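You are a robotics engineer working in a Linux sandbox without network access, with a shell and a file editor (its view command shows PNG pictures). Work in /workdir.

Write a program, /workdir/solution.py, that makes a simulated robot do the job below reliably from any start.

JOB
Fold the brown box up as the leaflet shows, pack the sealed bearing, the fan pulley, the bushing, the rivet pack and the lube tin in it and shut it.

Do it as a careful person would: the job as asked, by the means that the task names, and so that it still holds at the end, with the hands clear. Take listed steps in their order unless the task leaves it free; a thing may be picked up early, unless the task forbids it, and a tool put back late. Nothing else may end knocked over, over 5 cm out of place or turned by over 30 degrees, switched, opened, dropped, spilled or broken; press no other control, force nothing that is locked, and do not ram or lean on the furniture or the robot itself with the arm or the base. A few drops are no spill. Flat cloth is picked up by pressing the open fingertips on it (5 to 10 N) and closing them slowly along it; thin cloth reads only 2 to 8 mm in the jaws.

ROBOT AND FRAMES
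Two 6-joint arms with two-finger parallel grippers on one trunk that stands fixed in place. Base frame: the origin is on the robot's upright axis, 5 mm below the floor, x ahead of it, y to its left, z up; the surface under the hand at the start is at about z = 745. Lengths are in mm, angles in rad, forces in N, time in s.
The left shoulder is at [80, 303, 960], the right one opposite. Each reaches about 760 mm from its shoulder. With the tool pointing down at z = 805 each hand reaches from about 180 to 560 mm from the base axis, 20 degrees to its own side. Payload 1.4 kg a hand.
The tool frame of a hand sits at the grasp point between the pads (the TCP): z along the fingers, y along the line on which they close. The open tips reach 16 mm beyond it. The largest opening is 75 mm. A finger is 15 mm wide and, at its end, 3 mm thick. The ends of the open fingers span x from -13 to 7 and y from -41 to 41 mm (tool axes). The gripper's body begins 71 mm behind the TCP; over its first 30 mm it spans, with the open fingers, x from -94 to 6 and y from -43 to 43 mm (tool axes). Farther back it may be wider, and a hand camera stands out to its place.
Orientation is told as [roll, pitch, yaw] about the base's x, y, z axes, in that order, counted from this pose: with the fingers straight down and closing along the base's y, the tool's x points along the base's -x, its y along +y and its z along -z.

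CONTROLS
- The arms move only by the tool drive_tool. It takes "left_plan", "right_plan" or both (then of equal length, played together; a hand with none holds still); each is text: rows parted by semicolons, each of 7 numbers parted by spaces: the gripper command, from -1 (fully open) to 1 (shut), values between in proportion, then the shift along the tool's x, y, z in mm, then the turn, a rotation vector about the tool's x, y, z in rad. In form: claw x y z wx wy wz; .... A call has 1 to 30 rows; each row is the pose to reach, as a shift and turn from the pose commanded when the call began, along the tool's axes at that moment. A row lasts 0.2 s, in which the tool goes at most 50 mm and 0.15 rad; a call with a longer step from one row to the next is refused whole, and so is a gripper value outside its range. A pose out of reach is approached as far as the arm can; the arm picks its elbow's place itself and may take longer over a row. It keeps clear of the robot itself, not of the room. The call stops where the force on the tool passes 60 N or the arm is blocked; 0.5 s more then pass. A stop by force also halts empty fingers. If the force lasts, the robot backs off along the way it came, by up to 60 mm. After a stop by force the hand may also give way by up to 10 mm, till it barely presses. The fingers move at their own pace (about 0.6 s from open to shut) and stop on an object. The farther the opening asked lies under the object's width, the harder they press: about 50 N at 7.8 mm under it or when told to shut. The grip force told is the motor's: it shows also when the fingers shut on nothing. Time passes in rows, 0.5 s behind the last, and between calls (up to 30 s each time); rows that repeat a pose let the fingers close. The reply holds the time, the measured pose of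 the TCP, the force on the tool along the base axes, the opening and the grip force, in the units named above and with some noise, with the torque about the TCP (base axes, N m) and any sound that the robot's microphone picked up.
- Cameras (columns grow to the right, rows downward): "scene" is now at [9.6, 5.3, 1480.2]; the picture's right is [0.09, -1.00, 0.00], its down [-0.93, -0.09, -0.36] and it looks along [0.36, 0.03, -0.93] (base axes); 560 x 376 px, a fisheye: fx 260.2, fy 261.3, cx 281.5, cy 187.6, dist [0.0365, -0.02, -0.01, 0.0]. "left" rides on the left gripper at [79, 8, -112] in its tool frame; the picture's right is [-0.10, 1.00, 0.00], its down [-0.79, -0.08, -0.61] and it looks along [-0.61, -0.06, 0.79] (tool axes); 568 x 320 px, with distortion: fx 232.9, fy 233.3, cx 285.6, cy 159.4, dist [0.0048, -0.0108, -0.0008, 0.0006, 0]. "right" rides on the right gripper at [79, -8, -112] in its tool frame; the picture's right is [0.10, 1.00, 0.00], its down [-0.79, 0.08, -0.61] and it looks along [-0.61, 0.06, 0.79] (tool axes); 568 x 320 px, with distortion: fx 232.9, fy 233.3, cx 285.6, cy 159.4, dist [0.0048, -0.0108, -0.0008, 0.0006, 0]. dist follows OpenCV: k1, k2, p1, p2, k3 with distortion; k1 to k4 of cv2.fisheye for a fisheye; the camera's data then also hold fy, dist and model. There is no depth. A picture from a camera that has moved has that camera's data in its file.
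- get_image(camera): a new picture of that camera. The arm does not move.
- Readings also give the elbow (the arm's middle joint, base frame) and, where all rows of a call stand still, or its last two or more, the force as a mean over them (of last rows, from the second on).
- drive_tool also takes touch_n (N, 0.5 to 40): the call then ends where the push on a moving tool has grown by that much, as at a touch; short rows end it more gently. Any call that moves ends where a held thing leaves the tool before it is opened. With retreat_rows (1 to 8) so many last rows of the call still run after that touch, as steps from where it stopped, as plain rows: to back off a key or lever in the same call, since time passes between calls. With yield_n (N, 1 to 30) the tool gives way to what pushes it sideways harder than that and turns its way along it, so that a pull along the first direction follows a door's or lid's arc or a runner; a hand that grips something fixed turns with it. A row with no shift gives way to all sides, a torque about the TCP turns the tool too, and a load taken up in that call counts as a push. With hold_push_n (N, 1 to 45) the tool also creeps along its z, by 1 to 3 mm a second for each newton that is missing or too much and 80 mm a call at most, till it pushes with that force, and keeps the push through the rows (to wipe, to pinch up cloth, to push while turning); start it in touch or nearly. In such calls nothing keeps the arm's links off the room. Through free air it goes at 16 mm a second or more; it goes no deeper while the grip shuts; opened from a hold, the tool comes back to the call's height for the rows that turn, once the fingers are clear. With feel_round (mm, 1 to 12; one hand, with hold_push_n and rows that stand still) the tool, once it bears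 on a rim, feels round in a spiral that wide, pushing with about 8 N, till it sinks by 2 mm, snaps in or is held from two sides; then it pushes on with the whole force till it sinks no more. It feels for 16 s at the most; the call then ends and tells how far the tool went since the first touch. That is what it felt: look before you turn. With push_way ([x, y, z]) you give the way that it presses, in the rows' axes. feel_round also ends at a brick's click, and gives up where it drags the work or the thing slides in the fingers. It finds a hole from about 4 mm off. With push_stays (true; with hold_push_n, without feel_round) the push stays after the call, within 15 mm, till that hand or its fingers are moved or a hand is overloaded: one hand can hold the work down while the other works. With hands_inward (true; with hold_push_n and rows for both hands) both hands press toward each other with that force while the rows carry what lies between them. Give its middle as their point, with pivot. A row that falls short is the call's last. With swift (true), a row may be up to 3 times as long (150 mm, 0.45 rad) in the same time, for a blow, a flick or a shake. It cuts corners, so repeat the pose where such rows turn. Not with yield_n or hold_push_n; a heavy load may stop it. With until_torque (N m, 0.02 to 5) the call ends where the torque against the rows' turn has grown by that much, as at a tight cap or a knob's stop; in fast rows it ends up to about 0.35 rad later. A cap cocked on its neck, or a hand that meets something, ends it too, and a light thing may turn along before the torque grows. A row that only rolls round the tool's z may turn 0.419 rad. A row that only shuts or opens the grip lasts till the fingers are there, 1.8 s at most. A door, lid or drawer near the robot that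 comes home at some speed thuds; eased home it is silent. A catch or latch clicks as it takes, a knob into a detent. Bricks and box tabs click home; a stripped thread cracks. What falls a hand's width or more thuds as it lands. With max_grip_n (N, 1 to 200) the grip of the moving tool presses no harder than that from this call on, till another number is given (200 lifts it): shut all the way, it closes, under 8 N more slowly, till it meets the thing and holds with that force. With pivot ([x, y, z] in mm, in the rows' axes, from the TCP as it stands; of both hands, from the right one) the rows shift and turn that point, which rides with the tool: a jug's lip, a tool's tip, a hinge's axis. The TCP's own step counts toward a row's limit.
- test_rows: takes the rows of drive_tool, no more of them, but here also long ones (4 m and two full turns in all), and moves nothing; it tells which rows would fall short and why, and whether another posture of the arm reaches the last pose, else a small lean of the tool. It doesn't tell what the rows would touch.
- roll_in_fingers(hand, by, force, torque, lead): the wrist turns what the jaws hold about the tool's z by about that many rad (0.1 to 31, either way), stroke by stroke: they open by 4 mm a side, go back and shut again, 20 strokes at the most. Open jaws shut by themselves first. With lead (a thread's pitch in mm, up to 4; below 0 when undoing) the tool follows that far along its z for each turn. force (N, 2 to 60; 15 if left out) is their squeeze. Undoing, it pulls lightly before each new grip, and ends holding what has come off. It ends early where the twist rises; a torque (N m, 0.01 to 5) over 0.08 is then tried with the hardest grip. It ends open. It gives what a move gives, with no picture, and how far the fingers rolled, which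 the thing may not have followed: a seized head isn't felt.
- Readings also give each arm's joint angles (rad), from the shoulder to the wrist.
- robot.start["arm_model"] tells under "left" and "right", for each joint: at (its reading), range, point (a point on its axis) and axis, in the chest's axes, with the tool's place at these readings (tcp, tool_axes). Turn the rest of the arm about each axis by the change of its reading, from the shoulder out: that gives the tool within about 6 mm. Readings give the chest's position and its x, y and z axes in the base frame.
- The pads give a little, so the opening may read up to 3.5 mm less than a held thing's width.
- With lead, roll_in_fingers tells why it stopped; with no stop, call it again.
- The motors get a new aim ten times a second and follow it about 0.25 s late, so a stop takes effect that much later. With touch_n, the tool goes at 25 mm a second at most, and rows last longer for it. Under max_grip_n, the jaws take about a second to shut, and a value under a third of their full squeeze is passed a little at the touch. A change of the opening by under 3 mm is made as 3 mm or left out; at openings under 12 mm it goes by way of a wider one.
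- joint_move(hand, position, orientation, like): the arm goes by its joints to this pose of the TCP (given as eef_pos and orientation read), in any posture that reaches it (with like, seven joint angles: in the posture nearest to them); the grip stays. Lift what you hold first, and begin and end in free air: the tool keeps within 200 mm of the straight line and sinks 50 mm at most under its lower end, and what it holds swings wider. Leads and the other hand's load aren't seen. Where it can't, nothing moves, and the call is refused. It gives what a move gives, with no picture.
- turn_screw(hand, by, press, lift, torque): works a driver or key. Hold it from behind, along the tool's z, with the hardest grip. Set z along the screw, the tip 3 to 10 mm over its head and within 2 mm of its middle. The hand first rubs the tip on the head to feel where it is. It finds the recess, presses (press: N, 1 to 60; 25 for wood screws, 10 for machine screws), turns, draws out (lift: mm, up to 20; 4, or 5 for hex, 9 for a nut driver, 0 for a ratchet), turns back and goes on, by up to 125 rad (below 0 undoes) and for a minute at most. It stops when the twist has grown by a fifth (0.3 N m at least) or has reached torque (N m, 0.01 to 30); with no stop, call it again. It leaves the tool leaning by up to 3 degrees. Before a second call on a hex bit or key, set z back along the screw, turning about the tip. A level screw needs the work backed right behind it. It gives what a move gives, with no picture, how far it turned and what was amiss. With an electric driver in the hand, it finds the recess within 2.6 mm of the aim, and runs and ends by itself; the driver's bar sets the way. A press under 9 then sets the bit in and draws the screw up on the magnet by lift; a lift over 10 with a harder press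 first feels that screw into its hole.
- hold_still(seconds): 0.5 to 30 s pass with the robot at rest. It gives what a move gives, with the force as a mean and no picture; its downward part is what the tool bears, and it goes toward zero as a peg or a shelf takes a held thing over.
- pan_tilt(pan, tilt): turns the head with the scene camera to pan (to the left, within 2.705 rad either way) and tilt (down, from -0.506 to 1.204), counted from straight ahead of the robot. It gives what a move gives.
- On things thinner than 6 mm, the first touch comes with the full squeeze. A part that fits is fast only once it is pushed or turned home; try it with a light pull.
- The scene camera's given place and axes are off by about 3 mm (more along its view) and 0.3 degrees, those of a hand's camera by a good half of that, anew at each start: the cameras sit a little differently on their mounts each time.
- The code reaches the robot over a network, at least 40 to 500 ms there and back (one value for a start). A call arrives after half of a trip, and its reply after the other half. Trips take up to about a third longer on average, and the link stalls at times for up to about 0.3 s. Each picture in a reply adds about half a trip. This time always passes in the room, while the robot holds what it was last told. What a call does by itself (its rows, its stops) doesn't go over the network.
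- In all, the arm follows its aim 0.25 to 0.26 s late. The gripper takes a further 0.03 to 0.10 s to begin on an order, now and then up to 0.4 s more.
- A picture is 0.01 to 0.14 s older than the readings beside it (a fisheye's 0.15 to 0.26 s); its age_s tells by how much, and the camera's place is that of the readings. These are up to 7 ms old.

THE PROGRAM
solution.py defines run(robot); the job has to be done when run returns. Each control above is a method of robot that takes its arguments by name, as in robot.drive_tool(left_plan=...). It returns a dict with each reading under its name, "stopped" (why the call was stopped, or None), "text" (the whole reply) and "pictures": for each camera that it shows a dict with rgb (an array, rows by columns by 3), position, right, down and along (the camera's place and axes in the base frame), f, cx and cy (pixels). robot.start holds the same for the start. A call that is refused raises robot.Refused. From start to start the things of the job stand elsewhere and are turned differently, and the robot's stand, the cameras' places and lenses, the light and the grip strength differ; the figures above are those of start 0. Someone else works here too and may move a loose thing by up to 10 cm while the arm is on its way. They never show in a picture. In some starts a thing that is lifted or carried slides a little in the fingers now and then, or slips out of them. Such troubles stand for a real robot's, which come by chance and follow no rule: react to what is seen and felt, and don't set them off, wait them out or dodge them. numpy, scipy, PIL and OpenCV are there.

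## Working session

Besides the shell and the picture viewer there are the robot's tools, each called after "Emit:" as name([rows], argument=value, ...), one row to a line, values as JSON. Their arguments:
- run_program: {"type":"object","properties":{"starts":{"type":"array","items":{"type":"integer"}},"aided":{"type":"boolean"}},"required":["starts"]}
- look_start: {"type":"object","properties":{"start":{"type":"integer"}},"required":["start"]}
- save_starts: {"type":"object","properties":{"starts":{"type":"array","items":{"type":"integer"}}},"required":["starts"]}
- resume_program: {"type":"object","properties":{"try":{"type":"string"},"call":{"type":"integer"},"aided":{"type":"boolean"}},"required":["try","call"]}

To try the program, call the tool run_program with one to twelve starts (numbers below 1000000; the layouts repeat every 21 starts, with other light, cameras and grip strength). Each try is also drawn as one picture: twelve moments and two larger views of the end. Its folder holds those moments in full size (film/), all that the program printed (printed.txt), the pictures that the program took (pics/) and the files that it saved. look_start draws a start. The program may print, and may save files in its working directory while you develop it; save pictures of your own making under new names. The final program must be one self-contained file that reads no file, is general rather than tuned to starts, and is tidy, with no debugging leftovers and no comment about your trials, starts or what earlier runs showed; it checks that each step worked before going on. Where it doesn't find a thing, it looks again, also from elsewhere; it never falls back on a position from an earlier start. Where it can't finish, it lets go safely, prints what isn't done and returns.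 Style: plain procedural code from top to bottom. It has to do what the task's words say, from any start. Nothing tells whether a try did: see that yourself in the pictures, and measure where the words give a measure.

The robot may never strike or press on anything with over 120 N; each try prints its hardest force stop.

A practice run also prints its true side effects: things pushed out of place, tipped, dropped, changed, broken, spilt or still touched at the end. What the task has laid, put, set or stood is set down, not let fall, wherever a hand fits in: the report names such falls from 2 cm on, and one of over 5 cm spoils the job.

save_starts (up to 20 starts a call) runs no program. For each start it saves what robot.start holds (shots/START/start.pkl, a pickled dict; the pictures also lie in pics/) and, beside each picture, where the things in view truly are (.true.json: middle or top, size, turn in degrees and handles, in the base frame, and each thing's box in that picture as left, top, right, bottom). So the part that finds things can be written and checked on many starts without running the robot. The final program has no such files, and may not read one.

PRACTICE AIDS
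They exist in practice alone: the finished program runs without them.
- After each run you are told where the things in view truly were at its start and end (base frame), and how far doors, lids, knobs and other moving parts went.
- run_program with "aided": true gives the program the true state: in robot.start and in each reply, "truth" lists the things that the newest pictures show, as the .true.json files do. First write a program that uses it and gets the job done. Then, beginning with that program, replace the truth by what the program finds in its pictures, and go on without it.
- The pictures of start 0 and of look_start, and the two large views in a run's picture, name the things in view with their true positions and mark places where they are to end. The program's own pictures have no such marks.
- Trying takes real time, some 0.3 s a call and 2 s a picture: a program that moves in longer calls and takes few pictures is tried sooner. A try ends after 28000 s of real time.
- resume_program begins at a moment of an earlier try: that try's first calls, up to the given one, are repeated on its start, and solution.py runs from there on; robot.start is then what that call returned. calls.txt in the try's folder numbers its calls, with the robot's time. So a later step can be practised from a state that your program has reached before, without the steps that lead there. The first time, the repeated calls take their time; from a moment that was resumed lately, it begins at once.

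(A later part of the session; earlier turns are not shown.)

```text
truly, at the end (base frame, mm): brown box inside top [416.0, -120.0, 743.0], turned -17.0 degrees; brown box wall top middle [390.0, -207.0, 790.0], turned to 80.4 degrees (shut 90.0, open 0.0); brown box front wall middle [389.0, -210.0, 766.0], turned to 89.5 degrees (shut 90.0, open 0.0); brown box inner wall middle [391.0, -203.0, 767.0], turned to 98.7 degrees (shut 90.0, open 0.0); brown box left side middle [319.0, -92.0, 766.0], turned to 90.9 degrees (shut 90.0, open 0.0); brown box left lid wing middle [327.0, -90.0, 768.0], turned to 96.4 degrees (shut 90.0, open 0.0); brown box lid middle [418.0, -115.0, 786.0], turned to 94.7 degrees (shut 90.0, open 0.0); brown box left back ear middle [371.0, -16.0, 765.0], turned to 89.5 degrees (shut 90.0, open 0.0); brown box right side middle [512.0, -152.0, 766.0], turned to 90.9 degrees (shut 90.0, open 0.0); brown box back wall middle [443.0, -34.0, 766.0], turned to 87.5 degrees (shut 90.0, open 0.0)
truly, parts that move: brown box front wall turns from 90 (shut) to 0 (open) degrees: -0 at the start, -7.2 to 90.8 on the way, 89.5 at the end; brown box wall top turns from 90 (shut) to 0 (open) degrees: -0 at the start, -0.2 to 82.1 on the way, 80.4 at the end; brown box left front ear turns from 90 (shut) to 0 (open) degrees: -0 at the start, -42.8 to 137.7 on the way, 89.6 at the end; brown box inner wall turns from 90 (shut) to 0 (open) degrees: 0 at the start, -0.4 to 122.8 on the way, 98.7 at the end; brown box left side turns from 90 (shut) to 0 (open) degrees: 0 at the start, 0 to 150.2 on the way, 90.9 at the end; brown box right front ear turns from 90 (shut) to 0 (open) degrees: -0 at the start, -5.3 to 144.2 on the way, 89.6 at the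 end; brown box right side turns from 90 (shut) to 0 (open) degrees: 0 at the start, 0 to 137.1 on the way, 90.9 at the end; brown box back wall turns from 90 (shut) to 0 (open) degrees: -0 at the start, -1.6 to 90.5 on the way, 87.5 at the end
shut the lid: a move was cut short: stopped in row 2 (right hand): the force on the tool passed its limit at 60 N (the readings are from after the stop); the commanded pose is now the measured one

start 292: the program ran to its end; ended at 2088 s after 977 calls; force stops 0; side effects: none; picture: runs/130_start292/film.png
truly, at the start (base frame, mm): brown box middle [439.0, -212.0, 748.0], turned -27.0 degrees; sealed bearing middle [542.0, -434.0, 754.0], turned -27.0 degrees; brown box inside top [440.0, -211.0, 750.0], turned -27.0 degrees; fan pulley middle [381.0, -564.0, 758.0], turned 79.0 degrees; bushing middle [521.0, -621.0, 755.0], turned -33.0 degrees; rivet pack middle [758.0, 159.0, 757.0], turned -114.0 degrees; lube tin middle [445.0, 171.0, 757.0], turned -123.0 degrees; brown box left back ear middle [380.0, -52.0, 748.0], turned to 0.0 degrees (shut 90.0, open 0.0); brown box left side middle [327.0, -155.0, 748.0], turned to 0.0 degrees (shut 90.0, open 0.0); brown box left lid wing middle [441.0, 45.0, 748.0], turned to 0.0 degrees (shut 90.0, open 0.0); brown box back wall middle [492.0, -109.0, 748.0], turned to -0.0 degrees (shut 90.0, open 0.0); brown box left front ear middle [274.0, -259.0, 748.0], turned to -0.0 degrees (shut 90.0, open 0.0); brown box lid middle [543.0, -11.0, 748.0], turned to 0.0 degrees (shut 90.0, open 0.0); brown box inner wall middle [361.0, -363.0, 748.0], turned to 0.0 degrees (shut 90.0, open 0.0); brown box lid flap middle [591.0, 83.0, 748.0], turned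 to 0.0 degrees (shut 90.0, open 0.0); brown box front wall middle [386.0, -315.0, 748.0], turned to -0.0 degrees (shut 90.0, open 0.0)
truly, at the end (base frame, mm): brown box wall top middle [397.0, -226.0, 797.0], turned to 80.8 degrees (shut 90.0, open 0.0); brown box front wall middle [396.0, -229.0, 772.0], turned to 89.5 degrees (shut 90.0, open 0.0); brown box inner wall middle [399.0, -222.0, 774.0], turned to 98.2 degrees (shut 90.0, open 0.0); brown box lid flap middle [400.0, -218.0, 775.0], turned to 86.6 degrees (shut 90.0, open 0.0); brown box left side middle [334.0, -107.0, 772.0], turned to 90.2 degrees (shut 90.0, open 0.0); brown box left lid wing middle [342.0, -106.0, 777.0], turned to 99.8 degrees (shut 90.0, open 0.0); brown box lid middle [431.0, -136.0, 795.0], turned to 93.1 degrees (shut 90.0, open 0.0); brown box left back ear middle [390.0, -34.0, 772.0], turned to 89.4 degrees (shut 90.0, open 0.0); brown box right side middle [524.0, -179.0, 772.0], turned to 89.5 degrees (shut 90.0, open 0.0); brown box back wall middle [461.0, -56.0, 772.0], turned to 87.4 degrees (shut 90.0, open 0.0)
truly, parts that move: brown box left back ear turns from 90 (shut) to 0 (open) degrees: 0 at the start, -13.7 to 156.6 on the way, 89.4 at the end; brown box left side turns from 90 (shut) to 0 (open) degrees: 0 at the start, 0 to 141.1 on the way, 90.2 at the end; brown box left lid wing turns from 90 (shut) to 0 (open) degrees: 0 at the start, 0 to 167.6 on the way, 99.8 at the end; brown box back wall turns from 90 (shut) to 0 (open) degrees: -0 at the start, -1.9 to 90.6 on the way, 87.4 at the end; brown box left front ear turns from 90 (shut) to 0 (open) degrees: -0 at the start, -0 to 138.5 on the way, 89.6 at the end; brown box lid turns from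 90 (shut) to 0 (open) degrees: 0 at the start, -0.7 to 93.1 on the way, 93.1 at the end; brown box inner wall turns from 90 (shut) to 0 (open) degrees: 0 at the start, 0 to 109.3 on the way, 98.2 at the end; brown box lid flap turns from 90 (shut) to 0 (open) degrees: 0 at the start, 0 to 113 on the way, 86.6 at the end
fold the left wing: a pose is out of the left arm's reach

start 293: the program ran to its end; ended at 1942 s after 882 calls; force stops 0; side effects: none; picture: runs/130_start293/film.png
truly, at the start (base frame, mm): brown box middle [446.0, -77.0, 733.0], turned -16.0 degrees; sealed bearing middle [590.0, -348.0, 739.0], turned 0.0 degrees; brown box inside top [447.0, -75.0, 734.0], turned -16.0 degrees; fan pulley middle [488.0, -402.0, 741.0], turned 29.0 degrees; bushing middle [575.0, -461.0, 739.0], turned 166.0 degrees; rivet pack middle [637.0, 283.0, 742.0], turned -73.0 degrees; lube tin middle [743.0, 182.0, 741.0], turned -9.0 degrees; brown box left lid wing middle [397.0, 175.0, 733.0], turned to 0.0 degrees (shut 90.0, open 0.0); brown box lid flap middle [537.0, 243.0, 733.0], turned to 0.0 degrees (shut 90.0, open 0.0); brown box inner wall middle [400.0, -240.0, 733.0], turned to 0.0 degrees (shut 90.0, open 0.0); brown box wall top middle [407.0, -215.0, 733.0], turned to -0.0 degrees (shut 90.0, open 0.0); brown box left front ear middle [293.0, -156.0, 733.0], turned to -0.0 degrees (shut 90.0, open 0.0); brown box lid middle [508.0, 141.0, 733.0], turned to 0.0 degrees (shut 90.0, open 0.0); brown box left back ear middle [357.0, 68.0, 733.0], turned to 0.0 degrees (shut 90.0, open 0.0); brown box front wall middle [414.0, -188.0, 733.0], turned to -0.0 degrees (shut 90.0, open 0.0)
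truly, at the end (base frame, mm): brown box inside top [425.0, -106.0, 734.0], turned -22.0 degrees; brown box wall top middle [392.0, -190.0, 781.0], turned to 78.1 degrees (shut 90.0, open 0.0); brown box front wall middle [390.0, -193.0, 757.0], turned to 89.5 degrees (shut 90.0, open 0.0); brown box inner wall middle [393.0, -186.0, 758.0], turned to 100.9 degrees (shut 90.0, open 0.0); brown box left side middle [330.0, -70.0, 757.0], turned to 89.9 degrees (shut 90.0, open 0.0); brown box left lid wing middle [338.0, -69.0, 759.0], turned to 96.2 degrees (shut 90.0, open 0.0); brown box lid middle [427.0, -101.0, 777.0], turned to 94.3 degrees (shut 90.0, open 0.0); brown box right side middle [519.0, -145.0, 757.0], turned to 89.5 degrees (shut 90.0, open 0.0); brown box left back ear middle [387.0, 2.0, 757.0], turned to 90.5 degrees (shut 90.0, open 0.0); brown box back wall middle [458.0, -22.0, 757.0], turned to 87.9 degrees (shut 90.0, open 0.0)
truly, parts that move: brown box left lid wing turns from 90 (shut) to 0 (open) degrees: 0 at the start, 0 to 161.8 on the way, 96.2 at the end; brown box lid flap turns from 90 (shut) to 0 (open) degrees: 0 at the start, 0 to 108.4 on the way, 85.6 at the end; brown box inner wall turns from 90 (shut) to 0 (open) degrees: 0 at the start, -0.4 to 122 on the way, 100.9 at the end; brown box wall top turns from 90 (shut) to 0 (open) degrees: -0 at the start, -0.3 to 80.4 on the way, 78.1 at the end; brown box left front ear turns from 90 (shut) to 0 (open) degrees: -0 at the start, -6.5 to 136.1 on the way, 89.6 at the end; brown box lid turns from 90 (shut) to 0 (open) degrees: 0 at the start, -0.8 to 94.3 on the way, 94.3 at the end; brown box left back ear turns from 90 (shut) to 0 (open) degrees: 0 at the start,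 -6.5 to 152.6 on the way, 90.5 at the end; brown box front wall turns from 90 (shut) to 0 (open) degrees: -0 at the start, -0.1 to 91.5 on the way, 89.5 at the end

start 294: the program ran to its end; ended at 2146 s after 973 calls; force stops 0; side effects: none; picture: runs/130_start294/film.png
truly, at the start (base frame, mm): brown box middle [442.0, -243.0, 746.0], turned 20.0 degrees; sealed bearing middle [250.0, -423.0, 753.0], turned 36.0 degrees; brown box inside top [441.0, -242.0, 748.0], turned 20.0 degrees; fan pulley middle [346.0, -598.0, 755.0], turned -125.0 degrees; bushing middle [340.0, -443.0, 753.0], turned 142.0 degrees; rivet pack middle [586.0, 59.0, 754.0], turned 164.0 degrees; lube tin middle [520.0, 286.0, 755.0], turned 0.0 degrees; brown box left front ear middle [364.0, -396.0, 746.0], turned to -0.0 degrees (shut 90.0, open 0.0); brown box left side middle [324.0, -286.0, 746.0], turned to 0.0 degrees (shut 90.0, open 0.0); brown box inner wall middle [500.0, -403.0, 746.0], turned to 0.0 degrees (shut 90.0, open 0.0); brown box wall top middle [490.0, -378.0, 746.0], turned to -0.0 degrees (shut 90.0, open 0.0); brown box front wall middle [481.0, -352.0, 746.0], turned to -0.0 degrees (shut 90.0, open 0.0); brown box lid flap middle [329.0, 69.0, 746.0], turned to 0.0 degrees (shut 90.0, open 0.0); brown box left back ear middle [285.0, -177.0, 746.0], turned to 0.0 degrees (shut 90.0, open 0.0); brown box right front ear middle [600.0, -311.0, 746.0], turned to -0.0 degrees (shut 90.0, open 0.0); brown box back wall middle [403.0, -134.0, 746.0], turned to -0.0 degrees (shut 90.0, open 0.0)
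truly, at the end (base frame, mm): brown box inside top [419.0, -100.0, 748.0], turned -22.0 degrees; brown box wall top middle [386.0, -183.0, 795.0], turned to 78.5 degrees (shut 90.0, open 0.0); brown box front wall middle [385.0, -187.0, 770.0], turned to 89.5 degrees (shut 90.0, open 0.0); brown box inner wall middle [387.0, -180.0, 772.0], turned to 100.5 degrees (shut 90.0, open 0.0); brown box left side middle [325.0, -64.0, 770.0], turned to 90.2 degrees (shut 90.0, open 0.0); brown box left lid wing middle [333.0, -62.0, 772.0], turned to 99.6 degrees (shut 90.0, open 0.0); brown box lid middle [421.0, -95.0, 791.0], turned to 94.3 degrees (shut 90.0, open 0.0); brown box right side middle [513.0, -139.0, 770.0], turned to 89.5 degrees (shut 90.0, open 0.0); brown box left back ear middle [382.0, 7.0, 770.0], turned to 92.5 degrees (shut 90.0, open 0.0); brown box back wall middle [453.0, -16.0, 770.0], turned to 87.9 degrees (shut 90.0, open 0.0)
truly, parts that move: brown box left front ear turns from 90 (shut) to 0 (open) degrees: -0 at the start, -4.9 to 139.6 on the way, 89.6 at the end; brown box left side turns from 90 (shut) to 0 (open) degrees: 0 at the start, 0 to 136.9 on the way, 90.2 at the end; brown box inner wall turns from 90 (shut) to 0 (open) degrees: 0 at the start, -0.1 to 123.6 on the way, 100.5 at the end; brown box wall top turns from 90 (shut) to 0 (open) degrees: -0 at the start, -0.5 to 80.5 on the way, 78.5 at the end; brown box front wall turns from 90 (shut) to 0 (open) degrees: -0 at the start, -0.1 to 90.7 on the way, 89.5 at the end; brown box lid flap turns from 90 (shut) to 0 (open) degrees: 0 at the start, 0 to 111.4 on the way, 85.6 at the end; brown box left back ear turns from 90 (shut) to 0 (open) degrees: 0 at the start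, -4.9 to 156.2 on the way, 92.5 at the end; brown box right front ear turns from 90 (shut) to 0 (open) degrees: -0 at the start, -1.5 to 142.3 on the way, 89.6 at the end
fold the right side: the rivet pack slipped from the jaws
pack the fan pulley: a move was cut short: stopped in row 10 (right hand): the held thing left the tool; the commanded pose is now the measured one

start 295: the program ran to its end; ended at 2186 s after 959 calls; force stops 0; side effects: none; picture: runs/130_start295/film.png
truly, at the start (base frame, mm): brown box middle [468.0, -57.0, 733.0], turned 175.0 degrees; sealed bearing middle [652.0, -416.0, 740.0], turned 12.0 degrees; brown box inside top [468.0, -58.0, 735.0], turned 175.0 degrees; fan pulley middle [220.0, -195.0, 743.0], turned -76.0 degrees; bushing middle [302.0, -420.0, 740.0], turned 161.0 degrees; rivet pack middle [491.0, 331.0, 743.0], turned -155.0 degrees; lube tin middle [322.0, 203.0, 742.0], turned -17.0 degrees; brown box right front ear middle [353.0, 71.0, 733.0], turned to -0.0 degrees (shut 90.0, open 0.0); brown box right back ear middle [334.0, -161.0, 733.0], turned to 0.0 degrees (shut 90.0, open 0.0); brown box right lid wing middle [334.0, -276.0, 733.0], turned to 0.0 degrees (shut 90.0, open 0.0); brown box back wall middle [459.0, -172.0, 733.0], turned to -0.0 degrees (shut 90.0, open 0.0); brown box lid middle [450.0, -282.0, 733.0], turned to 0.0 degrees (shut 90.0, open 0.0); brown box right side middle [343.0, -46.0, 733.0], turned to 0.0 degrees (shut 90.0, open 0.0); brown box front wall middle [478.0, 59.0, 733.0], turned to -0.0 degrees (shut 90.0, open 0.0); brown box wall top middle [480.0, 86.0, 733.0], turned to -0.0 degrees (shut 90.0, open 0.0); brown box inner wall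 middle [482.0, 113.0, 733.0], turned to 0.0 degrees (shut 90.0, open 0.0)
truly, at the end (base frame, mm): brown box wall top middle [393.0, 196.0, 782.0], turned to 80.2 degrees (shut 90.0, open 0.0); brown box front wall middle [392.0, 200.0, 758.0], turned to 89.5 degrees (shut 90.0, open 0.0); brown box inner wall middle [394.0, 193.0, 759.0], turned to 98.8 degrees (shut 90.0, open 0.0); brown box right side middle [332.0, 77.0, 758.0], turned to 91.0 degrees (shut 90.0, open 0.0); brown box right lid wing middle [339.0, 75.0, 759.0], turned to 95.6 degrees (shut 90.0, open 0.0); brown box lid middle [429.0, 108.0, 778.0], turned to 94.3 degrees (shut 90.0, open 0.0); brown box right back ear middle [390.0, 5.0, 757.0], turned to 90.3 degrees (shut 90.0, open 0.0); brown box left side middle [520.0, 152.0, 758.0], turned to 89.7 degrees (shut 90.0, open 0.0); brown box back wall middle [461.0, 29.0, 758.0], turned to 87.8 degrees (shut 90.0, open 0.0)
truly, parts that move: brown box right front ear turns from 90 (shut) to 0 (open) degrees: -0 at the start, -14.6 to 140.1 on the way, 89.6 at the end; brown box right back ear turns from 90 (shut) to 0 (open) degrees: 0 at the start, -14.6 to 152.9 on the way, 90.3 at the end; brown box right lid wing turns from 90 (shut) to 0 (open) degrees: 0 at the start, 0 to 161.1 on the way, 95.6 at the end; brown box back wall turns from 90 (shut) to 0 (open) degrees: -0 at the start, -1.8 to 90.6 on the way, 87.8 at the end; brown box lid turns from 90 (shut) to 0 (open) degrees: 0 at the start, -0.8 to 94.3 on the way, 94.3 at the end; brown box right side turns from 90 (shut) to 0 (open) degrees: 0 at the start, 0 to 141.5 on the way, 91 at the end; brown box front wall turns from 90 (shut) to 0 (open) degrees: -0 at the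 start, -0.1 to 90.6 on the way, 89.5 at the end; brown box wall top turns from 90 (shut) to 0 (open) degrees: -0 at the start, -2.2 to 81.4 on the way, 80.2 at the end

start 296: the program ran to its end; ended at 2027 s after 894 calls; force stops 0; side effects: none; picture: runs/130_start296/film.png
truly, at the start (base frame, mm): brown box middle [445.0, 58.0, 748.0], turned 33.0 degrees; sealed bearing middle [600.0, -205.0, 755.0], turned -58.0 degrees; brown box inside top [444.0, 59.0, 749.0], turned 33.0 degrees; fan pulley middle [757.0, -239.0, 757.0], turned -114.0 degrees; bushing middle [387.0, -320.0, 755.0], turned 138.0 degrees; rivet pack middle [629.0, 542.0, 757.0], turned -161.0 degrees; lube tin middle [702.0, 433.0, 757.0], turned 161.0 degrees; brown box lid flap middle [264.0, 336.0, 748.0], turned to 0.0 degrees (shut 90.0, open 0.0); brown box right lid wing middle [417.0, 313.0, 748.0], turned to 0.0 degrees (shut 90.0, open 0.0); brown box lid middle [322.0, 248.0, 748.0], turned to -0.0 degrees (shut 90.0, open 0.0); brown box left lid wing middle [223.0, 187.0, 748.0], turned to 0.0 degrees (shut 90.0, open 0.0); brown box left front ear middle [404.0, -109.0, 748.0], turned to -0.0 degrees (shut 90.0, open 0.0); brown box right back ear middle [488.0, 223.0, 748.0], turned to 0.0 degrees (shut 90.0, open 0.0); brown box back wall middle [382.0, 155.0, 748.0], turned to -0.0 degrees (shut 90.0, open 0.0)
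truly, at the end (base frame, mm): brown box wall top middle [391.0, -201.0, 796.0], turned to 81.1 degrees (shut 90.0, open 0.0); brown box front wall middle [390.0, -204.0, 772.0], turned to 89.5 degrees (shut 90.0, open 0.0); brown box inner wall middle [393.0, -198.0, 773.0], turned to 97.9 degrees (shut 90.0, open 0.0); brown box left side middle [328.0, -83.0, 772.0], turned to 90.1 degrees (shut 90.0, open 0.0); brown box left lid wing middle [335.0, -81.0, 774.0], turned to 95.8 degrees (shut 90.0, open 0.0); brown box lid middle [425.0, -112.0, 793.0], turned to 93.8 degrees (shut 90.0, open 0.0); brown box right side middle [518.0, -155.0, 772.0], turned to 89.5 degrees (shut 90.0, open 0.0); brown box left back ear middle [384.0, -10.0, 772.0], turned to 90.3 degrees (shut 90.0, open 0.0); brown box back wall middle [455.0, -32.0, 772.0], turned to 88.2 degrees (shut 90.0, open 0.0)
truly, parts that move: brown box lid flap turns from 90 (shut) to 0 (open) degrees: 0 at the start, 0 to 105.2 on the way, 86.1 at the end; brown box right lid wing turns from 90 (shut) to 0 (open) degrees: 0 at the start, 0 to 163.2 on the way, 97 at the end; brown box lid turns from 90 (shut) to 0 (open) degrees: -0 at the start, -0.7 to 93.8 on the way, 93.8 at the end; brown box left lid wing turns from 90 (shut) to 0 (open) degrees: 0 at the start, 0 to 161.5 on the way, 95.8 at the end; brown box left front ear turns from 90 (shut) to 0 (open) degrees: -0 at the start, -14.8 to 144 on the way, 89.6 at the end; brown box right back ear turns from 90 (shut) to 0 (open) degrees: 0 at the start, -3 to 153.4 on the way, 89.4 at the end; brown box back wall turns from 90 (shut) to 0 (open) degrees: -0 at the start, -2.1 to 90.5 on the way, 88.2 at the end; brown box left back ear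 turns from 90 (shut) to 0 (open) degrees: 0 at the start, -14.8 to 153.4 on the way, 90.3 at the end
pack the bushing: a move was cut short: stopped in row 12 (right hand): the held thing left the tool; the commanded pose is now the measured one
```

```bash
cd /workdir && cmp solution.py /tmp/solution_130.py && echo same && wc -l solution.py && ls runs | grep '^130' && ls runs/130_start285 && ls runs/130_start285/pics | tail -30 && tail -30 runs/130_start285/printed.txt
```

```text
same
2893 solution.py
130_start285
130_start286
130_start287
130_start288
130_start289
130_start290
130_start291
130_start292
130_start293
130_start294
130_start295
130_start296
calls.txt
film
film.png
pics
printed.txt
solution.py
957_scene.json
957_scene.png
958_left.json
958_left.png
959_right.json
959_right.png
961_left.json
961_left.png
965_left.json
965_left.png
974_scene.json
974_scene.png
975_left.json
975_left.png
981_scene.json
981_scene.png
982_left.json
982_left.png
983_left.json
983_left.png
985_scene.json
985_scene.png
986_left.json
986_left.png
987_right.json
987_right.png
989_left.json
989_left.png
993_left.json
993_left.png
fold the left side: a move was cut short: stopped in row 4 (right hand): the force on the tool passed its limit at 64 N (the readings are from after the stop); the commanded pose is now the measured one
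```

```bash
cd /workdir && grep -n -i -E "open\(|imwrite|\.save\(|pickle|truth|debug|start [0-9]+|trial|earlier run" solution.py | head -20; python -m pyflakes solution.py 2>&1 | head; sed -n 1,40p solution.py
```

```text
1967:    hopes, best, best_value, trials = GOOD_RATING - costs, poses[0], -9, 0
1968:    while trials < 30 and hopes.max() > best_value + 0.02:
1977:            rating, trials = min(rating_here(), GOOD_RATING), trials + 1
python3.13: No module named pyflakes
"""Fold the spares box, pack the five parts into it and shut it.

Lengths are in mm, forces in N, angles in rad. The box frame has its origin in the middle of the
floor panel, y toward the lid and z up. Most geometry functions also take stacks of their arguments.
"""
import re
from itertools import product
from types import SimpleNamespace

import cv2
import numpy as np
from scipy.spatial.transform import Rotation

EX, EY, EZ = np.eye(3)
TOOL_DOWN = np.diag([-1.0, 1.0, -1.0])
DEG = np.pi / 180

world = SimpleNamespace()


class Failed(Exception):
    """A step could not be completed."""


# ---------------------------------------------------------------- geometry

def vec(*values):
    return np.array(values, float)


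def norm(v):
    return np.sqrt(dot(v, v))


def dot(a, b):
    return (a * b).sum(-1)


def unit(v):
    return v / np.maximum(norm(v), 1e-9)[..., None]
```

```bash
cd /workdir && ls runs/130_start285/film; for s in 285 286 288; do echo $s; ls runs/130_start$s/pics/*_scene.png | sed 's/.*\///' | sort -n | tail -25 | tr '\n' ' '; echo; wc -l runs/130_start$s/calls.txt; done; tail -70 solution.py
```

```text
00_0s.png
01_754s.png
02_1147s.png
03_1353s.png
04_1578s.png
05_1723s.png
06_1847s.png
07_1956s.png
08_2055s.png
09_2088s.png
10_2112s.png
11_2172s.png
285
892_scene.png 901_scene.png 906_scene.png 912_scene.png 922_scene.png 926_scene.png 934_scene.png 946_scene.png 953_scene.png 957_scene.png 974_scene.png 981_scene.png 985_scene.png 1000_scene.png 1007_scene.png 1011_scene.png 1024_scene.png 1031_scene.png 1035_scene.png 1047_scene.png 1054_scene.png 1058_scene.png 1064_scene.png 1068_scene.png 1095_scene.png 
1061 runs/130_start285/calls.txt
286
734_scene.png 739_scene.png 745_scene.png 755_scene.png 759_scene.png 767_scene.png 780_scene.png 787_scene.png 791_scene.png 808_scene.png 815_scene.png 819_scene.png 835_scene.png 842_scene.png 846_scene.png 855_scene.png 867_scene.png 874_scene.png 878_scene.png 890_scene.png 897_scene.png 901_scene.png 907_scene.png 911_scene.png 936_scene.png 
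904 runs/130_start286/calls.txt
288
770_scene.png 779_scene.png 784_scene.png 790_scene.png 800_scene.png 804_scene.png 812_scene.png 828_scene.png 835_scene.png 839_scene.png 856_scene.png 863_scene.png 867_scene.png 882_scene.png 889_scene.png 893_scene.png 905_scene.png 912_scene.png 916_scene.png 929_scene.png 936_scene.png 940_scene.png 946_scene.png 950_scene.png 976_scene.png 
946 runs/130_start288/calls.txt


def fold_lid():
    for name in ("left wing", "right wing"):
        fold(name, 88, lambda: fold_panel(name, 165 * DEG), 16)
    achieve("raise the back wall", lambda: angle_of("back wall", "lid") > 42 * DEG, raise_lid, 10)


def packing_ease(name):
    action, plan = plan_packing(world.parts[name])
    drawn_by_top = plan and action is drag and plan[1][-1]
    return 0.3 if drawn_by_top else GOOD_RATING * bool(plan)


def pack(name):
    """Take a part one move toward its place in the box, which is slid aside if it stands in the way."""
    if packing_ease(name) < GOOD_RATING:
        middle = [(box_point(0, 0, CARD / 2), heading, 0) for heading in HEADINGS]
        place_box([grasp_task(middle, 15 * DEG, 60)], lambda: packing_ease(name))
    action, plan = plan_packing(world.parts[name])
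    if not plan:
        raise Failed("no hand gets at the " + name)
    action(world.parts[name], *plan)
    take_stock(check_contents=True)


def pack_in_turn(names):
    for name in names:
        achieve("pack the " + name, lambda: name in world.packed, lambda: pack(name), 14)


def pack_parts():
    world.work_pose += vec(-10, -20 * world.front_arm.side, 20 * DEG * world.front_arm.side)
    place_for_shutting(3)
    world.tray_ready = True
    farthest_first = sorted(PARTS, key=lambda name: -norm(world.parts[name].centre - world.front_arm.shoulder))
    pack_in_turn(["bushing"] + 2 * farthest_first)


def clear_and_shut():
    """Shut the lid, after moving a part in that lies where the wings or the flap come down."""
    part = min((world.parts[name] for name in world.packed), key=room_of)
    plan = room_of(part) < (1 if lid_is_bent() else -4) and plan_transfer(part, spots_in_box(part))
    if plan:
        world.packed.remove(part.name)
        transfer(part, *plan)
        take_stock()
    pack_in_turn(PARTS)
    shut_lid()


def shut_box():
    achieve("shut the lid", lambda: angle_of("back wall", "lid") > 176 * DEG, clear_and_shut, 8)


def run(robot):
    begin(robot)
    steps = [("finding the things", survey), ("folding the sides and ears", fold_tray),
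             ("folding the front wall", fold_front), ("folding the back wall and lid", fold_lid),
             ("packing the parts", pack_parts), ("shutting the box", shut_box)]
    try:
        while steps:
            steps[0][1]()
            steps.pop(0)
    except (Failed, robot.Refused) as trouble:
        print("Stopped, %s. Not done: %s." % (trouble, ", ".join(name for name, _ in steps)))
        try:
            let_go()
        except (Failed, robot.Refused) as more:
            print("The hands are not fully clear:", more)
```

```bash
cd /workdir && cat > /tmp/mont130.py <<'E'
import glob, os, cv2, numpy as np
tiles=[]
for s in range(285,297):
    fs=sorted(glob.glob(f'runs/130_start{s}/pics/*_scene.png'), key=lambda f:int(os.path.basename(f).split('_')[0]))
    f=fs[-2]
    im=cv2.imread(f)
    im=cv2.resize(im[40:300,110:460],None,fx=1.5,fy=1.5,interpolation=cv2.INTER_CUBIC)
    cv2.putText(im,f'{s} {os.path.basename(f)}',(5,18),0,0.55,(0,0,255),2)
    tiles.append(im)
rows=[np.hstack(tiles[i:i+3]) for i in range(0,12,3)]
cv2.imwrite('/tmp/m130_before.png',np.vstack(rows))
E
python /tmp/mont130.py
```

```text
(no output)
```

View /tmp/m130_before.png

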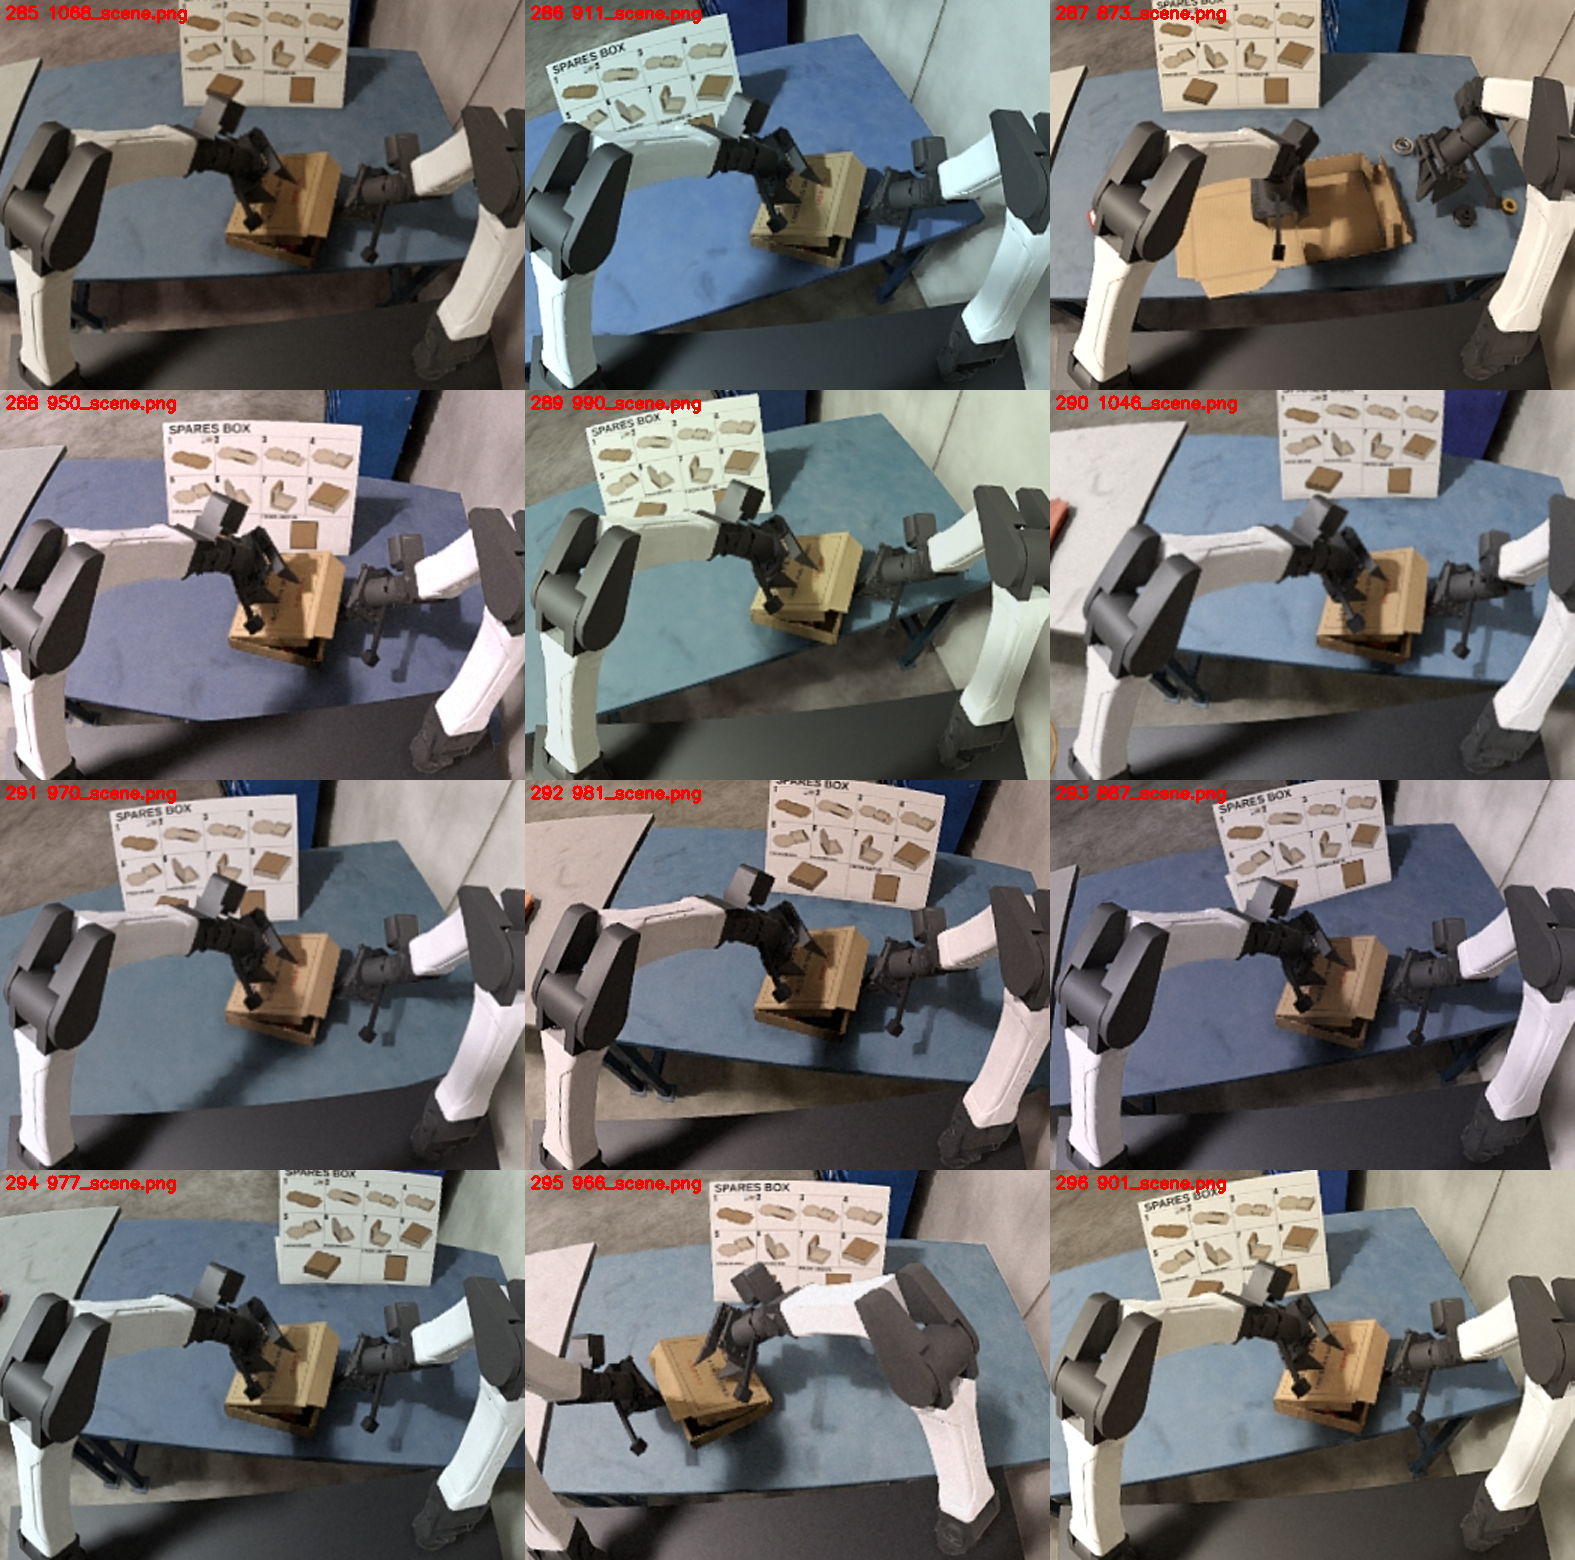

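```bash
cd /workdir && cat > /tmp/mont130.py <<'E'
import glob, os, cv2, numpy as np, sys
def mont(k,out,crop,sc):
    tiles=[]
    for s in range(285,297):
        fs=sorted(glob.glob(f'runs/130_start{s}/pics/*_scene.png'), key=lambda f:int(os.path.basename(f).split('_')[0]))
        f=fs[k]
        im=cv2.imread(f)
        y0,y1,x0,x1=crop
        im=cv2.resize(im[y0:y1,x0:x1],None,fx=sc,fy=sc,interpolation=cv2.INTER_CUBIC)
        im=(255*(im/255.)**0.75).astype(np.uint8)
        cv2.putText(im,f'{s} {os.path.basename(f)}',(5,18),0,0.55,(0,0,255),2)
        tiles.append(im)
    rows=[np.hstack(tiles[i:i+3]) for i in range(0,12,3)]
    cv2.imwrite(out,np.vstack(rows))
mont(-5,'/tmp/m130_open.png',(110,250,180,370),2.8)
mont(-1,'/tmp/m130_end.png',(40,300,110,460),1.5)
E
python /tmp/mont130.py; for s in $(seq 285 296); do echo "== $s"; cut -c1-220 runs/130_start$s/printed.txt; done
```

```text
== 285
fold the left side: a move was cut short: stopped in row 4 (right hand): the force on the tool passed its limit at 64 N (the readings are from after the stop); the commanded pose is now the measured one
== 286
== 287
lock the inner wall: a move was cut short: stopped in row 2 (right hand): the force on the tool passed its limit at 62 N (the readings are from after the stop); the commanded pose is now the measured one
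lock the inner wall: a move was cut short: stopped in row 2 (left hand): the force on the tool passed its limit at 60 N (the readings are from after the stop); the commanded pose is now the measured one
Stopped, could not lock the inner wall. Not done: folding the front wall, folding the back wall and lid, packing the parts, shutting the box.
== 288
== 289
== 290
fold the left side: the sealed bearing has moved
== 291
shut the lid: a move was cut short: stopped in row 2 (right hand): the force on the tool passed its limit at 60 N (the readings are from after the stop); the commanded pose is now the measured one
== 292
fold the left wing: a pose is out of the left arm's reach
== 293
== 294
fold the right side: the rivet pack slipped from the jaws
pack the fan pulley: a move was cut short: stopped in row 10 (right hand): the held thing left the tool; the commanded pose is now the measured one
== 295
== 296
pack the bushing: a move was cut short: stopped in row 12 (right hand): the held thing left the tool; the commanded pose is now the measured one
```

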